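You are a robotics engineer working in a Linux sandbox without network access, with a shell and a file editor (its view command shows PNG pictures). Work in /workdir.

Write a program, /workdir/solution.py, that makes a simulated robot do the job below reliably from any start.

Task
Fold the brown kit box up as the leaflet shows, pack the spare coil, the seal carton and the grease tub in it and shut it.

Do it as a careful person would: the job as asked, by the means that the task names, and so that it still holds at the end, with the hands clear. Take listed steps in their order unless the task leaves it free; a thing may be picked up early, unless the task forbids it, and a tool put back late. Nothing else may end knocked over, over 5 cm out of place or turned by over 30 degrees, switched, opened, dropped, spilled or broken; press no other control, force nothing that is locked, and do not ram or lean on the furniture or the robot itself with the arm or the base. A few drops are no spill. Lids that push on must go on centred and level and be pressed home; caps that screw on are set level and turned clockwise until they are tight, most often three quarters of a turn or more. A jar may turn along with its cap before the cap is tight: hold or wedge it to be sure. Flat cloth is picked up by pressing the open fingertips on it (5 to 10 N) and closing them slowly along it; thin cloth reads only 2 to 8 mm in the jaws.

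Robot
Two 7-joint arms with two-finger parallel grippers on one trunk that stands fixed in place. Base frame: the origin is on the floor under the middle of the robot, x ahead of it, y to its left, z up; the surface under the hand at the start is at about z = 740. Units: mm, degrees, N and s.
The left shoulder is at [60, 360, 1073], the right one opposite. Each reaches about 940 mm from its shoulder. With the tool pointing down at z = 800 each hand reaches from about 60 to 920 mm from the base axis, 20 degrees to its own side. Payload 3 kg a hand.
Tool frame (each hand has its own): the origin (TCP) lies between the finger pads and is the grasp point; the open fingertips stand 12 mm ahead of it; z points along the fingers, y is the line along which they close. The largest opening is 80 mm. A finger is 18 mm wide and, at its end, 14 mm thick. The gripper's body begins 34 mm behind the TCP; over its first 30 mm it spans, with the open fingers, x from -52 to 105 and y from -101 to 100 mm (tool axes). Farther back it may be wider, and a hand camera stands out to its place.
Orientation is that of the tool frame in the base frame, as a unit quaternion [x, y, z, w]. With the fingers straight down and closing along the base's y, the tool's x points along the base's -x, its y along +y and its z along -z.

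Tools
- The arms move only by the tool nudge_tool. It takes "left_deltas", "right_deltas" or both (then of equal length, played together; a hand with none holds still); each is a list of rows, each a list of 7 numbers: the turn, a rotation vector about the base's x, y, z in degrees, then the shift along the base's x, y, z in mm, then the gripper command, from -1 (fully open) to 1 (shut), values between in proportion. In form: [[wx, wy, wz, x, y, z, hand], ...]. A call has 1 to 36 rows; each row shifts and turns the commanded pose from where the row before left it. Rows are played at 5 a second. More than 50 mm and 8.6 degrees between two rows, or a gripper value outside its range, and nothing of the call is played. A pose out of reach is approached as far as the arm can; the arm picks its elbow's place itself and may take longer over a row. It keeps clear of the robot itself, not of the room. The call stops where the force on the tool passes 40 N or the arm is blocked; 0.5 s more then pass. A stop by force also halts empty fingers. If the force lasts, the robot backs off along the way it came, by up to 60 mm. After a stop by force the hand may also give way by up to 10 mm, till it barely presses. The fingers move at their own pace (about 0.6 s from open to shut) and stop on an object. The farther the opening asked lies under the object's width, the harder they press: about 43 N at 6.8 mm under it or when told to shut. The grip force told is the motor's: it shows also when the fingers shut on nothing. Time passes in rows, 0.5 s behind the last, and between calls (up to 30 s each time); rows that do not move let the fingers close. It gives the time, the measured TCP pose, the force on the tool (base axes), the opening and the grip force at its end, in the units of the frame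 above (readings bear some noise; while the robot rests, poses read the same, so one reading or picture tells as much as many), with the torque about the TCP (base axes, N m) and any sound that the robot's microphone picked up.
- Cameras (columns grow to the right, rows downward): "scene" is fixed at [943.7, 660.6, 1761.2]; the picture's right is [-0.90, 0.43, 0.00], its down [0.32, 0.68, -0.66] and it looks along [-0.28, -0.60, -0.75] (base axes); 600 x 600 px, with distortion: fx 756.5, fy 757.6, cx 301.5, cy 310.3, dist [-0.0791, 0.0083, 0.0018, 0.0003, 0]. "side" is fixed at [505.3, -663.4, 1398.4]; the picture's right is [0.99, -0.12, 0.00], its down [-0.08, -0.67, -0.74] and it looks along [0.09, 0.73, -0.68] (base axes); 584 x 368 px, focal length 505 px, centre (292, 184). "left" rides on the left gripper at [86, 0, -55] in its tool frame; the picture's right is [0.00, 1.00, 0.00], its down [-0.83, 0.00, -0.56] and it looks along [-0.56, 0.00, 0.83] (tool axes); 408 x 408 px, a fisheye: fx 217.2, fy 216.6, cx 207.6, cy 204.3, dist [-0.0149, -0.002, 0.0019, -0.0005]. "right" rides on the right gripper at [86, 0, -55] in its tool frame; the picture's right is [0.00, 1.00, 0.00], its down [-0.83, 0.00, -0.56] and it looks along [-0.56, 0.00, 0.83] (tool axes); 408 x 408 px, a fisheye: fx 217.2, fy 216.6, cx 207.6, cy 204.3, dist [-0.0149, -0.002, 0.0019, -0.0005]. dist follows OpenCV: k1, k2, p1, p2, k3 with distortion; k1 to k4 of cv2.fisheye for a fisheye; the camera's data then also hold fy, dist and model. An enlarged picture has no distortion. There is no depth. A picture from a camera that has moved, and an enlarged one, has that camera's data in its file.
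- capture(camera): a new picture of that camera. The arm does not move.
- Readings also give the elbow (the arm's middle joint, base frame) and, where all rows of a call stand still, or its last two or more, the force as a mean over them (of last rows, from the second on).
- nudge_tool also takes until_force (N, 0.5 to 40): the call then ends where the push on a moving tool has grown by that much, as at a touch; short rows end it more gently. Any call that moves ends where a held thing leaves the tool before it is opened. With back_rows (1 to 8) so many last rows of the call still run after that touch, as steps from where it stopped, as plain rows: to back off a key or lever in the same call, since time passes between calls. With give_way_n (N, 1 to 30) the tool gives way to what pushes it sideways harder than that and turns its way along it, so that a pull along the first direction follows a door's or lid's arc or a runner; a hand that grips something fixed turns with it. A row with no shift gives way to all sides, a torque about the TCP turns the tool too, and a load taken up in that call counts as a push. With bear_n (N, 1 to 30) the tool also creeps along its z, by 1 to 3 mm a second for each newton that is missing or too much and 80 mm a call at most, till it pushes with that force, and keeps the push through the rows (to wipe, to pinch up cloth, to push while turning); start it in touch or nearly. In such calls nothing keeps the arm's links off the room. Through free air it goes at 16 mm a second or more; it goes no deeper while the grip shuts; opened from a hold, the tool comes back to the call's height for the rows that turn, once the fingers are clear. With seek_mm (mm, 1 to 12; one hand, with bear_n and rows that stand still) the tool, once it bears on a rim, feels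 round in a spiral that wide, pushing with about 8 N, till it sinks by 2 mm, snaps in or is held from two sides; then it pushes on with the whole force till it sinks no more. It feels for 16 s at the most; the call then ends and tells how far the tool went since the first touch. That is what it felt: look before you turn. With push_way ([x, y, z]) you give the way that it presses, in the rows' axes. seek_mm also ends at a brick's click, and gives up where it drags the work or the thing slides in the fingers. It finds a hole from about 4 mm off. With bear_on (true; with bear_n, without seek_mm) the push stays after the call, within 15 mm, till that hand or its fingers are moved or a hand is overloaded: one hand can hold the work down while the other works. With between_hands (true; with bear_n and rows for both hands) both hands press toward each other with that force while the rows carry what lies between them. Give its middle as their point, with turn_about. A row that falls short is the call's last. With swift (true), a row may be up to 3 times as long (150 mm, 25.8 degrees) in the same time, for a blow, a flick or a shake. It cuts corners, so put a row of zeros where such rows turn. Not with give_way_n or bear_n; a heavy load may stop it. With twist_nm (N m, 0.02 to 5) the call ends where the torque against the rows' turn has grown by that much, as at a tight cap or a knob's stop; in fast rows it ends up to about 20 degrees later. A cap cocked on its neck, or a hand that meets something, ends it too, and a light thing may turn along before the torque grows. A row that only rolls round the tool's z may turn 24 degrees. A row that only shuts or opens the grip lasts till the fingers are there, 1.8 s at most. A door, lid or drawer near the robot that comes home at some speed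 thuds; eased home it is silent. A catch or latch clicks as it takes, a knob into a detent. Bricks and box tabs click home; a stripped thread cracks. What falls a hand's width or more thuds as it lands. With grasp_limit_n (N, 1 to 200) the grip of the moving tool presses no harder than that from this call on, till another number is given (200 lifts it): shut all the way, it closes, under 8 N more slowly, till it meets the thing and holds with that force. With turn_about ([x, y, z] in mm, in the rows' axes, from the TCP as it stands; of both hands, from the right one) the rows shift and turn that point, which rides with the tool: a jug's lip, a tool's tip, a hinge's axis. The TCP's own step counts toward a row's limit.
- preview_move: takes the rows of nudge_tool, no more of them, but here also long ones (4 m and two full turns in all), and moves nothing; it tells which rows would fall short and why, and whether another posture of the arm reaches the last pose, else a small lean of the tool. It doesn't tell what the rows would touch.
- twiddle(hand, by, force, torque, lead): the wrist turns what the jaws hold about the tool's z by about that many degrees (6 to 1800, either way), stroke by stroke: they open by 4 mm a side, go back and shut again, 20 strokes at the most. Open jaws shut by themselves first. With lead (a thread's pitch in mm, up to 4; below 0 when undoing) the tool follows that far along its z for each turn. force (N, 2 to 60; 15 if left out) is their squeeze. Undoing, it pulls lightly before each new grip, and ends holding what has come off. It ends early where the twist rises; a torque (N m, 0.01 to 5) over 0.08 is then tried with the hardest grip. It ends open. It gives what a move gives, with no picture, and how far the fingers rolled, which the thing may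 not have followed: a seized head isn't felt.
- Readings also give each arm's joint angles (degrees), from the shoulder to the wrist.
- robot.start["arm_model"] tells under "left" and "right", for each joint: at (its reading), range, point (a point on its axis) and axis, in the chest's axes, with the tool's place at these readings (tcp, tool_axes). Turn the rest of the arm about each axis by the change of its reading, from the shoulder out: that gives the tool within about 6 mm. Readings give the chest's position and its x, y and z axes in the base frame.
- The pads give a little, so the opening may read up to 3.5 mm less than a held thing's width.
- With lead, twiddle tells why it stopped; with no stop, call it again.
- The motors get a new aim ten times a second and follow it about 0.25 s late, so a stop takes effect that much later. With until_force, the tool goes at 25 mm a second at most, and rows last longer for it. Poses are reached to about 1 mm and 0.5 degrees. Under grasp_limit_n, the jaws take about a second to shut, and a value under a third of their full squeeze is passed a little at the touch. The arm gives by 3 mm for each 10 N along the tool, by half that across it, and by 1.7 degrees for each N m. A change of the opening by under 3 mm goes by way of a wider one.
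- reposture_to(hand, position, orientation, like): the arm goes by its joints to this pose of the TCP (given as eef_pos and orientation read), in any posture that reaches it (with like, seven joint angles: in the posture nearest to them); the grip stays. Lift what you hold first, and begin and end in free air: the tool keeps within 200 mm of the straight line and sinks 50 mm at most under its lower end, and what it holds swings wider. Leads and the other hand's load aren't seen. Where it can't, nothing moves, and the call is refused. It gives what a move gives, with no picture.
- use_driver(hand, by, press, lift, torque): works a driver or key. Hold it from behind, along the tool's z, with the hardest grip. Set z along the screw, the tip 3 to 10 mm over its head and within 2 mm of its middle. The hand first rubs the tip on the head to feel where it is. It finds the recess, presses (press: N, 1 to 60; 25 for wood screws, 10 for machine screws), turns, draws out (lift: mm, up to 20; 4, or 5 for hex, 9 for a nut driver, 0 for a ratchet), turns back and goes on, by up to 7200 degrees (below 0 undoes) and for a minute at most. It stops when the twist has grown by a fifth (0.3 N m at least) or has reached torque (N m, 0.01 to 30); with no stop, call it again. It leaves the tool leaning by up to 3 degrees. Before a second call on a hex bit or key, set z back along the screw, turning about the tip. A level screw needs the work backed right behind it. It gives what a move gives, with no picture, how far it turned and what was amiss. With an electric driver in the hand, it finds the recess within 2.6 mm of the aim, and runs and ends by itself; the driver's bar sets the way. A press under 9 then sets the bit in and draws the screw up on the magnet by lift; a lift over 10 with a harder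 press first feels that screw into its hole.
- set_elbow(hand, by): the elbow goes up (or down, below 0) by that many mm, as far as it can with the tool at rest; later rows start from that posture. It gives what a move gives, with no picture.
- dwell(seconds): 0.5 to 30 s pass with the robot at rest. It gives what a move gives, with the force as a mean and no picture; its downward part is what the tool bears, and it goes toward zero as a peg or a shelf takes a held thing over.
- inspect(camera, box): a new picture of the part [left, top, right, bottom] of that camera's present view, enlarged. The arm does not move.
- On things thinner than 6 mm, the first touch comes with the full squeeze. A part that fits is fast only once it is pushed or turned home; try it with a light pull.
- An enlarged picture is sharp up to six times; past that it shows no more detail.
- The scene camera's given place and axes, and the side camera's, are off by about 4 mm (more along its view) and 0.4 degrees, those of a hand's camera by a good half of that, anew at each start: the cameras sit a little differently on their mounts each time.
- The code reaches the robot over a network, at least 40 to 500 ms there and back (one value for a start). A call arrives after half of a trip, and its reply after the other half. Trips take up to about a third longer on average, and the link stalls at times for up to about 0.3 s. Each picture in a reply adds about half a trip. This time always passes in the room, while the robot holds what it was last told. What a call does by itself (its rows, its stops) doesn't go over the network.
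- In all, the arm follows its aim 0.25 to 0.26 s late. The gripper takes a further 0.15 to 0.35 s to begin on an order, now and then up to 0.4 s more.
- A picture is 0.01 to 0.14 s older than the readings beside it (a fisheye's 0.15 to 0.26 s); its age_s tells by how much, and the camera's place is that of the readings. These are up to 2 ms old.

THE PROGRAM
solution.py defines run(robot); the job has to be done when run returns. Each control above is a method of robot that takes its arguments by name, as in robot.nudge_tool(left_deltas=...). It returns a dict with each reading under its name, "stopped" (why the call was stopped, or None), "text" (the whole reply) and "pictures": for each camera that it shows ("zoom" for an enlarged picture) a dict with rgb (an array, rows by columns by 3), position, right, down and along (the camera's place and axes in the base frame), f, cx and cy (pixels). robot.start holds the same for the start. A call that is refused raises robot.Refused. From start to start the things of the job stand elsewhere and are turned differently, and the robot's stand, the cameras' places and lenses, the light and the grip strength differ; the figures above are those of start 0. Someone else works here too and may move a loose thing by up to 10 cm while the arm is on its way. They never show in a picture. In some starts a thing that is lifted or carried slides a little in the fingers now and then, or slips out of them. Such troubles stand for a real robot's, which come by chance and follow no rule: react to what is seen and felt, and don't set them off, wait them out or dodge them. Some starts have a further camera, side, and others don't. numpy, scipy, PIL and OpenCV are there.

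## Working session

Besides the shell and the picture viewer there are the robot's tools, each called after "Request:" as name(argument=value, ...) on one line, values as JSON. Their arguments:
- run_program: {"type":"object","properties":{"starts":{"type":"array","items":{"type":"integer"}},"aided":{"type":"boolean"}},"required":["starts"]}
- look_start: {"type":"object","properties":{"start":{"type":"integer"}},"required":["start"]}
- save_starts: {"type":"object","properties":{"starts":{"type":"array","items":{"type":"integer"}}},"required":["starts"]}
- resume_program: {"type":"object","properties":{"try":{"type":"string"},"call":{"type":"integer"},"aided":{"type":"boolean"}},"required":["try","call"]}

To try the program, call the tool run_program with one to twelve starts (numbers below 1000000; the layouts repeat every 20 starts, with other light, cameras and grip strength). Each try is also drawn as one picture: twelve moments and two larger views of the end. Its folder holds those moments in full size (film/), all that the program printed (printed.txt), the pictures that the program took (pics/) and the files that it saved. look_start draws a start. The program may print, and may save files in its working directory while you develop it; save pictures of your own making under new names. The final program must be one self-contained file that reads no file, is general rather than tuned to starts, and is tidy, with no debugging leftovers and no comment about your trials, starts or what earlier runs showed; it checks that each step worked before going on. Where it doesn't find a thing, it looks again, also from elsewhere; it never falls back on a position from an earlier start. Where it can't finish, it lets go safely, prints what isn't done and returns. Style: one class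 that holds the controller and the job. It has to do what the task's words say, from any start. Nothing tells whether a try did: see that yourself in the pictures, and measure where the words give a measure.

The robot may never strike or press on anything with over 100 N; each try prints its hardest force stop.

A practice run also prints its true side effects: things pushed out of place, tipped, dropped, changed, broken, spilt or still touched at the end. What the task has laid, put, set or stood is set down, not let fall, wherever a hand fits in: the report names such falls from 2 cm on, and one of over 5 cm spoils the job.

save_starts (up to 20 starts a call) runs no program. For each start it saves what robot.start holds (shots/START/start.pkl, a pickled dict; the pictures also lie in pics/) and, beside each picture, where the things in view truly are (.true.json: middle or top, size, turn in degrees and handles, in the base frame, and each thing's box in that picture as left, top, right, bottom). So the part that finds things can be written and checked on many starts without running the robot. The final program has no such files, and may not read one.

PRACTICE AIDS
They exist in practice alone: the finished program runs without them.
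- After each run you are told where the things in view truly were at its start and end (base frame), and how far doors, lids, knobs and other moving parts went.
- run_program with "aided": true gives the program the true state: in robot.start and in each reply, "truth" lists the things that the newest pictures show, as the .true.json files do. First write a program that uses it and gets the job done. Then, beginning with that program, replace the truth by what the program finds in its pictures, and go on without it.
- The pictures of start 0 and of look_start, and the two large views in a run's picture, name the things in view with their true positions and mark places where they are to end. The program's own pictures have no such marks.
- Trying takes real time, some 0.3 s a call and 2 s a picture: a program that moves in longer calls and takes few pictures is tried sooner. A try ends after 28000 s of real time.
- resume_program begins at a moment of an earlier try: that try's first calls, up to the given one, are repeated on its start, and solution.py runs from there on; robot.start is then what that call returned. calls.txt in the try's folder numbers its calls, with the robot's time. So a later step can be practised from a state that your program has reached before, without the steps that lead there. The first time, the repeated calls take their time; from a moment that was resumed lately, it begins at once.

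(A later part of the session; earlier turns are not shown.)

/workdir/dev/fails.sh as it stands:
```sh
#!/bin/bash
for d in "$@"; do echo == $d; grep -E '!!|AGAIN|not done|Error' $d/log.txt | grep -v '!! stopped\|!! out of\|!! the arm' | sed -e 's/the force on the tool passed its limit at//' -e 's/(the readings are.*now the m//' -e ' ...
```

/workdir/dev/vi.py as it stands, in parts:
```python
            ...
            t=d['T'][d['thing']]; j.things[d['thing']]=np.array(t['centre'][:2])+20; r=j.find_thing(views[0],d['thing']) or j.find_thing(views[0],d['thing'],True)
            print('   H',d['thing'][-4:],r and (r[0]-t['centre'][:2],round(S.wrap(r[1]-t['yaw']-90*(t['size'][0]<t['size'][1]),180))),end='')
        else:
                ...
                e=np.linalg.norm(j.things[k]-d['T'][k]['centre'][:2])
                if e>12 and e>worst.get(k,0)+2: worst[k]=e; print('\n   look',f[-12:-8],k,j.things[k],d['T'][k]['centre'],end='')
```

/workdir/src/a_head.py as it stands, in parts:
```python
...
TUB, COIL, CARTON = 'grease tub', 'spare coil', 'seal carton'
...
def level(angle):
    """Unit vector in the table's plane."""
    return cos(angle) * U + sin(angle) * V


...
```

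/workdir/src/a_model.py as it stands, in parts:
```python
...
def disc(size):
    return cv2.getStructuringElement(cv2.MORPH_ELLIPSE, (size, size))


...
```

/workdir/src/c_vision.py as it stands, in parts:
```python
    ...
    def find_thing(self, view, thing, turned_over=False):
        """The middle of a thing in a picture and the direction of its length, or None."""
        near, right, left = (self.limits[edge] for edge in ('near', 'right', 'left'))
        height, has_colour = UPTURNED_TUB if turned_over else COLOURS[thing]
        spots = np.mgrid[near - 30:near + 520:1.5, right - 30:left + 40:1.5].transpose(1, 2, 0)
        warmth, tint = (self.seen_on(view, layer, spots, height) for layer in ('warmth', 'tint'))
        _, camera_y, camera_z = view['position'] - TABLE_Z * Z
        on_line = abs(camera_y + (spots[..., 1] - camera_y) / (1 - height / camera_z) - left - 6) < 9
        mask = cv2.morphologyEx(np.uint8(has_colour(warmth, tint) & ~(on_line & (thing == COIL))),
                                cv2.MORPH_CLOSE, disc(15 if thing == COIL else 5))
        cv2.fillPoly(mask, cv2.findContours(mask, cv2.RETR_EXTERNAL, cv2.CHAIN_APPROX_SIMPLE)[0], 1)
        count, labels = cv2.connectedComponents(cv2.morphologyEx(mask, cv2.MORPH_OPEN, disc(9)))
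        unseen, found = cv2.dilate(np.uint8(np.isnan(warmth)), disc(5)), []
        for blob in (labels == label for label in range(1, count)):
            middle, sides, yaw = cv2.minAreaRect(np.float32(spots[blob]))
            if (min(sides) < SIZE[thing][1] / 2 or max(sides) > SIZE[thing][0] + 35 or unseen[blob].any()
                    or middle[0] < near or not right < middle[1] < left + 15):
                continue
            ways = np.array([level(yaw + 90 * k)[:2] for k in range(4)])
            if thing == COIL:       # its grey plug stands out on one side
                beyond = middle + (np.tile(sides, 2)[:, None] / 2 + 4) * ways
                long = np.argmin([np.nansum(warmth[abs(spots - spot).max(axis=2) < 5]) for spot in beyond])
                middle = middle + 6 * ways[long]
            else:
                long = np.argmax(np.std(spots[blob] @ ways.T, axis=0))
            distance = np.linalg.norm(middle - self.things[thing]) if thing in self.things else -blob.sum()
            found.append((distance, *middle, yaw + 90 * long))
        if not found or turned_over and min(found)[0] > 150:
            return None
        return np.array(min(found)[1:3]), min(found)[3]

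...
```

View /tmp/m.png

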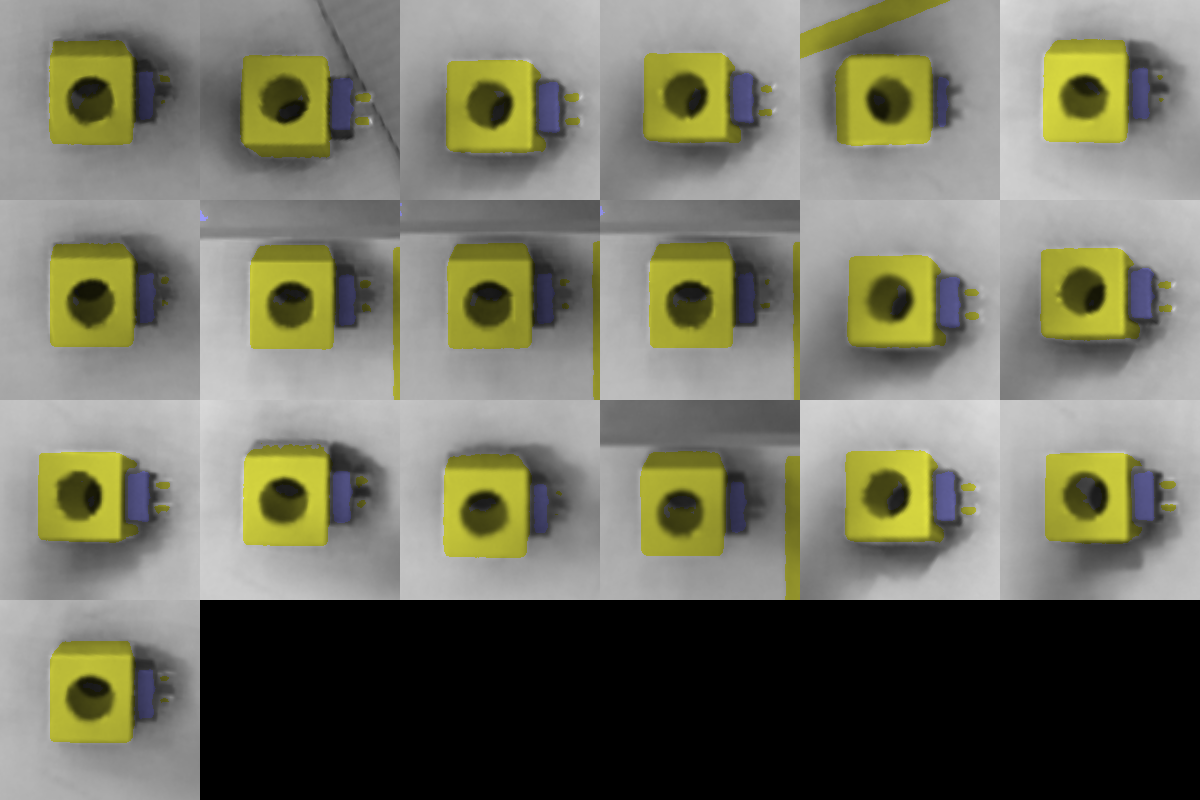

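```bash
cd /workdir && python3 - <<'E'
p='/workdir/src/c_vision.py'; s=open(p).read()
s=s.replace("""        mask = cv2.morphologyEx(np.uint8(has_colour(warmth, tint) & ~(on_line & (thing == COIL))),
                                cv2.MORPH_CLOSE, disc(15 if thing == COIL else 5))
        cv2.fillPoly(mask, cv2.findContours(mask, cv2.RETR_EXTERNAL, cv2.CHAIN_APPROX_SIMPLE)[0], 1)
        count, labels = cv2.connectedComponents(cv2.morphologyEx(mask, cv2.MORPH_OPEN, disc(9)))
""","""        mask = np.uint8(has_colour(warmth, tint) & ~(on_line & (thing == COIL)))
        for operation, size in ((cv2.MORPH_OPEN, 3), (cv2.MORPH_CLOSE, 17), (cv2.MORPH_OPEN, 9)):
            mask = cv2.morphologyEx(mask, operation, disc(size))
        count, labels = cv2.connectedComponents(mask)
""")
s=s.replace("                middle = middle + 6 * ways[long]\n","")
open(p,'w').write(s)
p='/workdir/dev/vi.py'; s=open(p).read()
s=s.replace("r and (r[0]-t['centre'][:2]","r and (r[0]+4.5*(d['thing']==S.COIL)*S.level(r[1])[:2]-t['centre'][:2]")
s=s.replace("e>12 and","e>16 and")
open(p,'w').write(s)
E
python3 dev/vi.py runs/04[0-6]* 2>&1 | sed 's/array//g; s/[()]//g; s/True near.*right//' | grep 'H\|look\|MISS'
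```

```text
 18  -386 -636 [-2.8  0. ] [-0.9 -2.7] [-1.2  1.1]   H  tub [1.8, 1.5], 75   H  tub [0.8, 1. ], 83   H  tub [0.4, 1.2], 69   H coil [-0. ,  2.1], 0
   look v009 spare coil [583. 184.] [430.0, 285.0, 754.0]   H rton [0.7, 0.6], 0   H rton [106.5, -19.1], 62
 2  -386 -640 [ 1.3 -1. ] [5.9 6.4] [2.2 2.8]   H coil [-2.5,  5.8], 88
   look v003 spare coil [494.  84.] [475.0, 215.0, 754.0]   H rton [0.8, 2.8], 0
   look v006 seal carton [641. 118.] [625.0, 215.0, 753.0]
 60  -290 -644 [1.  0.5] [5.5 7.7] [0.1 5.1]   H coil [5.2, 4.2], -3
 100  -290 -636 [ 1.2 -0.2] [ 2.5 -0.1] [-5.7 -2.2]   H coil [8.6, 2. ], 0
 21  -426 -628 [-0.7  0.7] [-3.3  3.6] [-1.1  3.8]   H rton [0.7, 0.2], 2   H  tub [0.4, 0.4], 77   H  tub [-0.1,  0.6], -75   H  tub [-0.2,  0. ], 33   H coil [0.3, 1.9], 0   H rton [-0.2,  1. ], 0
 23  -290 -644 [ 1.2 -0.5] [-0.8 -1.2] [0.9 1.5]   H  tub [ 0.5, -0.5], -78
   look v003 seal carton [364.7 273.8] [359.0, 291.0, 753.0]
 33  -430 -632 [ 0.  -1.2] [-0.5 -6.3] [  0.4 -11.5]   H coil [-1. , -2.1], 0
 38  -390 -640 [-1.5 -1. ] [-1.5 -4.4] [-0.5  1.4]   H  tub [0. , 2.7], 30   H coil [1., 2.], -1   H coil [ 1. , -8.2], 0   H coil [0.5, 0.8], 0
   look v009 spare coil [450. 230.] [430.0, 210.0, 754.0]   H coil [0.5, 0.8], 0
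 80  -286 -636 [0.5 4.5] [3. 4.] [-4.3  2.5]   H coil [6.3, 2.7], 1
 120  -290 -636 [-3.5  0.5] [2.7 0.1] [-5.  -1.5]   H coil [ 5.4, -1.6], 1   H  tub [-0.5, -0.2], -61   H coil [1. , 0.5], -1   H rton [-1.2,  1.9], 0
 41  -430 -636 [ 0.4 -2.1] [-3.   6.8] [0.1 6.4]   H rton [-3.3,  1.9], 0
   look v030 spare coil [423.4 185.5] [427.0, 167.0, 754.0]
 43  -294 -644 [ 1.1 -1.9] [5.8 3.2] [ 3.9 -0.8]   H  tub [-2.2,  0.8], -78
 53  -426 -628 [-1.8  0.5] [-1.7 -2.7] [ 0.5 -3.3]   H coil [1.5, 0.2], -9
 58  -390 -636 [ 1. -1.] [-4.  -9.7] [-3.3 -4.3]   H  tub [ 0.2, -0.2], -15   H coil [ 4.6, -1.7], 1   H rton [ 4.8, -3.1], -1
   look v012 grease tub [ 640.2 -352.5] [640.0, -335.0, 754.0]   H  tub [0.4, 0.1], 30   H  tub [0.8, 0. ], 74   H coil [-1. ,  2.2], 0
   look v048 spare coil [509.5   7.5] [508.0, 24.0, 757.0]   H rton [0.2, 2. ], 0
 140  -294 -644 [ 0.2 -2.7] [5.  3.7] [-4.6  0.8]   H coil [ 6.2, -5.2], 90   H  tub [0.2, 0.2], 29   H  tub None
   look v036 grease tub [ 657. -153.] [460.0, -136.0, 753.0]   H  tub [ 1.3, -2. ], 7   H  tub [ 2. , -0.5], 52   H coil [1.5, 1. ], 0   H rton [-0. ,  1.6], 0
   look v045 seal carton [713. 216.] [404.0, 5.0, 756.0]
 61  -430 -628 [1.  0.5] [-0.8  3.7] [0.7 2.7]   H rton [-0.7,  1.7], 0
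 63  -290 -636 [-0.9  0.6] [-6.2 -8.8] [-0.7 -4.4]   H  tub [1.8, 1.8], -78
 73  -426 -628 [0.8 2.8] [ 0.3 -6.2] [-1.3 -3. ]   H coil [-1. ,  0.4], -1
```

```bash
cd /workdir/runs && for d in 046_start140 046_start61 046_start73 044_start58 043_start21; do echo == $d; awk '/## raise the front/{p=1} /## fold the back/{p=0} p' $d/log.txt | sed 's/ J [-0-9, ]*//' | cut -c1-140 | tail -22; done | head -90; awk '/## shut the lid/{p=1} p' 046_start140/log.txt | cut -c1-150 | tail -32
```

```text
== 046_start140
416 ## raise the front wall| | d0,0,0 
460 lift_edge:410 | fw=4 | d3,0,0 L-5,2,-1 R-0,-3,22
462 lift_edge:410 | fw=9 iw=5 wt=5 | d3,0,0 L-2,1,-1 R-1,-1,21
463 lift_edge:410 | fw=0 iw=0 wt=-0 | d3,0,0 R-0,-1,22
494 raise_front:527 | wt=13 | d4,0,-1 R1,-0,21
504 ## raise the front wall AGAIN| | d0,0,0 
542 raise_front:527 | fw=32 iw=11 wt=36 | d2,1,-1 L-3,1,0 R-1,-1,19
544 raise_front:529 | fw=11 iw=0 wt=15 | d2,1,-1 R1,-1,18
552 ## lock the front wall| | d0,0,0 
559 square_sides:499 | ls=91 rs=92 | d0,0,0 L0,5,0 R-0,-4,1
579 roll_front:550 | fw=-0 iw=-4 wt=6 | d1,0,0 R-6,-2,23
587 roll_front:553 | fw=46 iw=9 wt=34 | d2,1,0 t2 L-2,1,1 R-2,-2,22
598 roll_front:554 | fw=89 iw=32 lfe=90 rfe=90 wt=98 | d2,1,0 L9,-1,4 R-4,-2,21
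600 roll_front:555 | iw=49 | d2,1,0 L2,1,4 R-2,-1,21
602 roll_front:556 | iw=41 | d-8,0,1 L0,2,2
609 roll_front:558 | iw=46 | d-8,-1,0 L-1,1,4
611 roll_front:559 | iw=61 | d-3,-0,0 L-1,-0,2
614 roll_front:560 | iw=109 wt=72 | d3,0,0 L0,2,4
619 roll_front:564 | iw=105 wt=75 | d3,0,0 L-0,1,14
621 roll_front:564 | iw=100 wt=80 | d3,0,0 L-2,3,19 heard: click, click
647 roll_front:571 | iw=97 wt=84 | d4,1,0 L2,1,4 R-4,-5,28
== 046_start61
689 lift_edge:410 | fw=13 iw=8 wt=9 | d2,0,0 L-4,3,-0 R-0,-2,22
691 lift_edge:410 | fw=1 iw=-0 wt=-0 | d2,0,0 R1,-1,22
712 !! raise_front:526 stopped in row 3 (left hand): the force on the tool passed its limit at 40 N (the readings are from after the stop); 
712 !! stopped in row 3 (left hand):  w=0.2,50.0 | | d3,0,0 R-1,-1,6
730 ## raise the front wall AGAIN| | d0,0,0 
769 lift_edge:410 | fw=6 | d2,0,0 L-4,0,0 R-0,-1,21
771 lift_edge:410 | fw=11 iw=4 wt=5 | d2,0,0 L-3,0,0 R-1,0,20
772 !! lift_edge:410 out of reachrm can: row 2 (row 2: the arm would meet the other arm; short by 5.0 mm and 0.0 degrees)[array([-169.1,   4
772 !! out of reach w=0.0,50.0 | | d2,0,0 L-3,0,0 R0,0,21
773 !! withdraw:288 out of reachrm can: row 3 (row 3: the arm would meet the other arm; short by 3.0 mm and 0.0 degrees)[array([-169. ,   42
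775 !! withdraw:288 out of reachrm can: row 4 (row 4: the arm would meet the other arm; short by 4.0 mm and 0.0 degrees)[array([-169. ,   42
776 !! withdraw:288 out of reachrm can: row 3 (row 3: the arm would meet the other arm; short by 3.0 mm and 0.0 degrees)[array([-169. ,   42
785 look:319 | rbe=78 | d15,-5,-8 
785 ## lock the front wall| | d0,0,0 
788 square_sides:497 | fw=1 wt=-0 | d0,0,0 
790 square_sides:498 | iw=0 | d0,0,0 
793 square_sides:499 | ls=92 rs=92 | d0,0,0 L-0,3,0 R0,-3,-0
847 roll_front:560 | lfe=91 | d1,0,0 
847 !! the fingers do not hold what t w=2.6,78.2 | | d1,0,0 
849 withdraw:287 | lfe=85 | d1,0,0 
The job is not done: could not lock the front wall
865 END | lbe=81 lfe=85 ls=90 rbe=78 rfe=86 rs=91 | d0,0,0 
== 046_start73
554 lift_edge:410 | fw=9 iw=5 wt=6 | d2,0,0 L-4,2,1 R1,-1,19
556 lift_edge:410 | fw=14 iw=8 wt=9 | d2,0,0 L-3,-1,0 R0,-2,19
558 lift_edge:410 | fw=21 | d2,0,0 L-2,-1,-1 R1,-1,18
560 lift_edge:410 | fw=29 | d2,0,0 L-2,-1,1 R1,0,18
562 lift_edge:413 | fw=8 iw=-0 wt=-1 | d2,0,0 R1,-2,20
592 raise_front:527 | fw=44 iw=12 wt=14 | d2,0,0 L-4,2,4 R1,-1,19
595 raise_front:529 | fw=19 iw=1 wt=0 | d2,0,0 R2,-0,18
602 ## lock the front wall| | d0,0,0 
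612 square_sides:499 | ls=91 rs=91 | d0,0,0 R-1,-2,-1
635 roll_front:550 | fw=14 | d1,0,0 R-2,-3,20
643 roll_front:553 | fw=60 iw=7 wt=8 | d2,0,0 L-2,-2,0 R0,-1,18
654 roll_front:554 | fw=89 iw=32 lfe=90 rfe=90 wt=98 | d1,0,0 L8,-1,4 R-2,-0,19
657 roll_front:555 | iw=49 | d1,0,0 L3,-0,3 R-2,-1,19
659 roll_front:556 | iw=42 | d-9,-0,0 L-0,2,3
666 roll_front:558 | iw=47 | d-10,-1,0 L-2,0,3
668 roll_front:559 | iw=66 wt=94 | d-5,-0,0 L-1,-0,3
671 roll_front:560 | iw=108 wt=72 | d2,0,0 L0,-1,3
682 roll_front:564 | iw=101 wt=80 | d3,-1,0 L-5,3,23
684 roll_front:564 | | d3,-1,0 L-6,5,26 heard: click, click
707 roll_front:571 | iw=98 wt=83 | d3,0,0 L2,-1,11 R-3,-6,13
711 roll_front:571 | iw=94 wt=86 | d3,0,0 L2,0,9 R-3,-2,22
721 withdraw:287 | iw=92 | d2,0,0 
== 044_start58
653 ## raise the front wall| | d0,0,0 
687 lift_edge:402 | fw=4 | d2,-0,0 L-4,1,0 R-1,-1,18
689 lift_edge:402 | fw=8 iw=4 wt=5 | d2,-0,0 L-3,-0,-1 R-1,-1,17
691 lift_edge:402 | fw=13 iw=8 wt=9 | d2,-0,0 L-4,0,-1 R0,-1,18
692 lift_edge:402 | fw=0 iw=-0 wt=0 | d2,-0,0 R-1,-1,18
720 raise_front:518 | wt=12 | d4,-0,0 R3,-1,17
730 ## raise the front wall AGAIN| | d0,0,0 
767 raise_front:518 | fw=28 iw=12 wt=43 | d2,1,0 L-3,1,0 R-2,-2,20
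770 raise_front:520 | fw=8 iw=0 wt=18 | d2,1,0 R-1,-1,21
785 square_sides:491 | ls=92 rs=92 | d0,0,-1 L-1,3,1 R1,-3,-0
787 ## lock the front wall| | d0,0,-1 
806 roll_front:540 | fw=-0 iw=-4 wt=7 | d0,0,0 R-6,-2,21
813 roll_front:543 | bw=3 fw=42 iw=9 wt=40 | d1,1,0 t3 L-2,-1,2 R-1,-0,19
824 roll_front:544 | bw=-2 fw=89 iw=28 lfe=90 rfe=90 wt=98 | d1,1,0 L8,-1,5 R-2,-0,20
827 roll_front:545 | iw=47 | d1,1,0 L3,0,5 R-2,-0,20
829 roll_front:546 | iw=41 | d-8,-0,1 L0,0,2
836 roll_front:548 | iw=47 | d-9,-1,0 L0,-1,4
838 roll_front:549 | iw=63 | d-4,-1,0 L-1,-1,4
840 roll_front:550 | iw=108 wt=72 | d3,-1,0 L-0,-1,3
850 roll_front:554 | iw=100 wt=80 | d3,-1,0 L-5,4,24 heard: click, click
876 roll_front:561 | iw=96 wt=85 | d3,-1,0 L3,-1,8 R-3,-2,21
1164 shut_lid:732 | | d0,0,0 
1167 shut_lid:733 | | d0,0,0 
1170 shut_lid:734 | | d0,0,0 
1181 shut_lid:735 | bw=91 lbe=90 l=29 | d0,0,0 
1183 shut_lid:736 | | d0,0,0 
1187 shut_lid:737 | l=25 rbe=90 | d-6,0,0 
1190 shut_lid:738 | l=28 | d-1,0,0 L-2,-1,-0
1194 shut_lid:739 | l=65 | d0,0,0 
1199 shut_lid:741 | | d0,0,0 
1201 shut_lid:742 | | d0,0,0 
1205 shut_lid:743 | f=61 | d0,0,0 
1207 shut_lid:744 | | d0,0,0 
1209 shut_lid:746 | f=84 | d-0,-1,0 L-3,0,0 R3,-1,-0
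1212 shut_lid:746 | f=98 l=68 | d-0,-1,0 L-3,-1,1 R2,1,1
1214 shut_lid:746 | f=102 l=71 | d-0,-1,0 L-4,-1,2 R3,-1,-0
1216 shut_lid:746 | l=75 | d-0,-1,0 L-3,-1,1 R4,0,1
1218 shut_lid:746 | f=99 l=77 | d-0,-1,0 L-3,0,1 R3,-0,-0
1223 shut_lid:748 | bw=86 f=91 l=80 | d2,-1,0 
1226 shut_lid:749 | | d2,-1,0 R-1,0,3
1229 shut_lid:750 | l=83 | d2,-1,0 
1231 shut_lid:752 | | d2,-1,0 
1233 shut_lid:752 | l=88 | d2,-1,0 
1235 shut_lid:752 | l=91 | d2,-1,0 
1236 shut_lid:752 | f=87 | d2,-1,0 
1238 shut_lid:752 | l=95 | d2,-1,0 R-1,-1,3
1240 shut_lid:752 | f=84 | d2,-1,0 R-2,-1,10
1242 shut_lid:752 | | d3,-0,0 R-5,-3,17
1247 shut_lid:758 | | d3,-0,0 R-3,-2,16
1249 shut_lid:759 | | d3,-0,0 
1251 shut_lid:760 | | d3,-0,0 
1292 30s | bw=87 f=83 fw=89 iw=95 lbe=89 lfe=90 ls=90 lw=94 l=96 rbe=89 rfe=90 rs=90 rw=93 wt=84 | d0,0,0 
1294 END | bw=87 f=83 fw=89 iw=95 lbe=89 lfe=90 ls=90 lw=94 l=96 rbe=89 rfe=90 rs=90 rw=93 wt=84 | d0,0,0 
```

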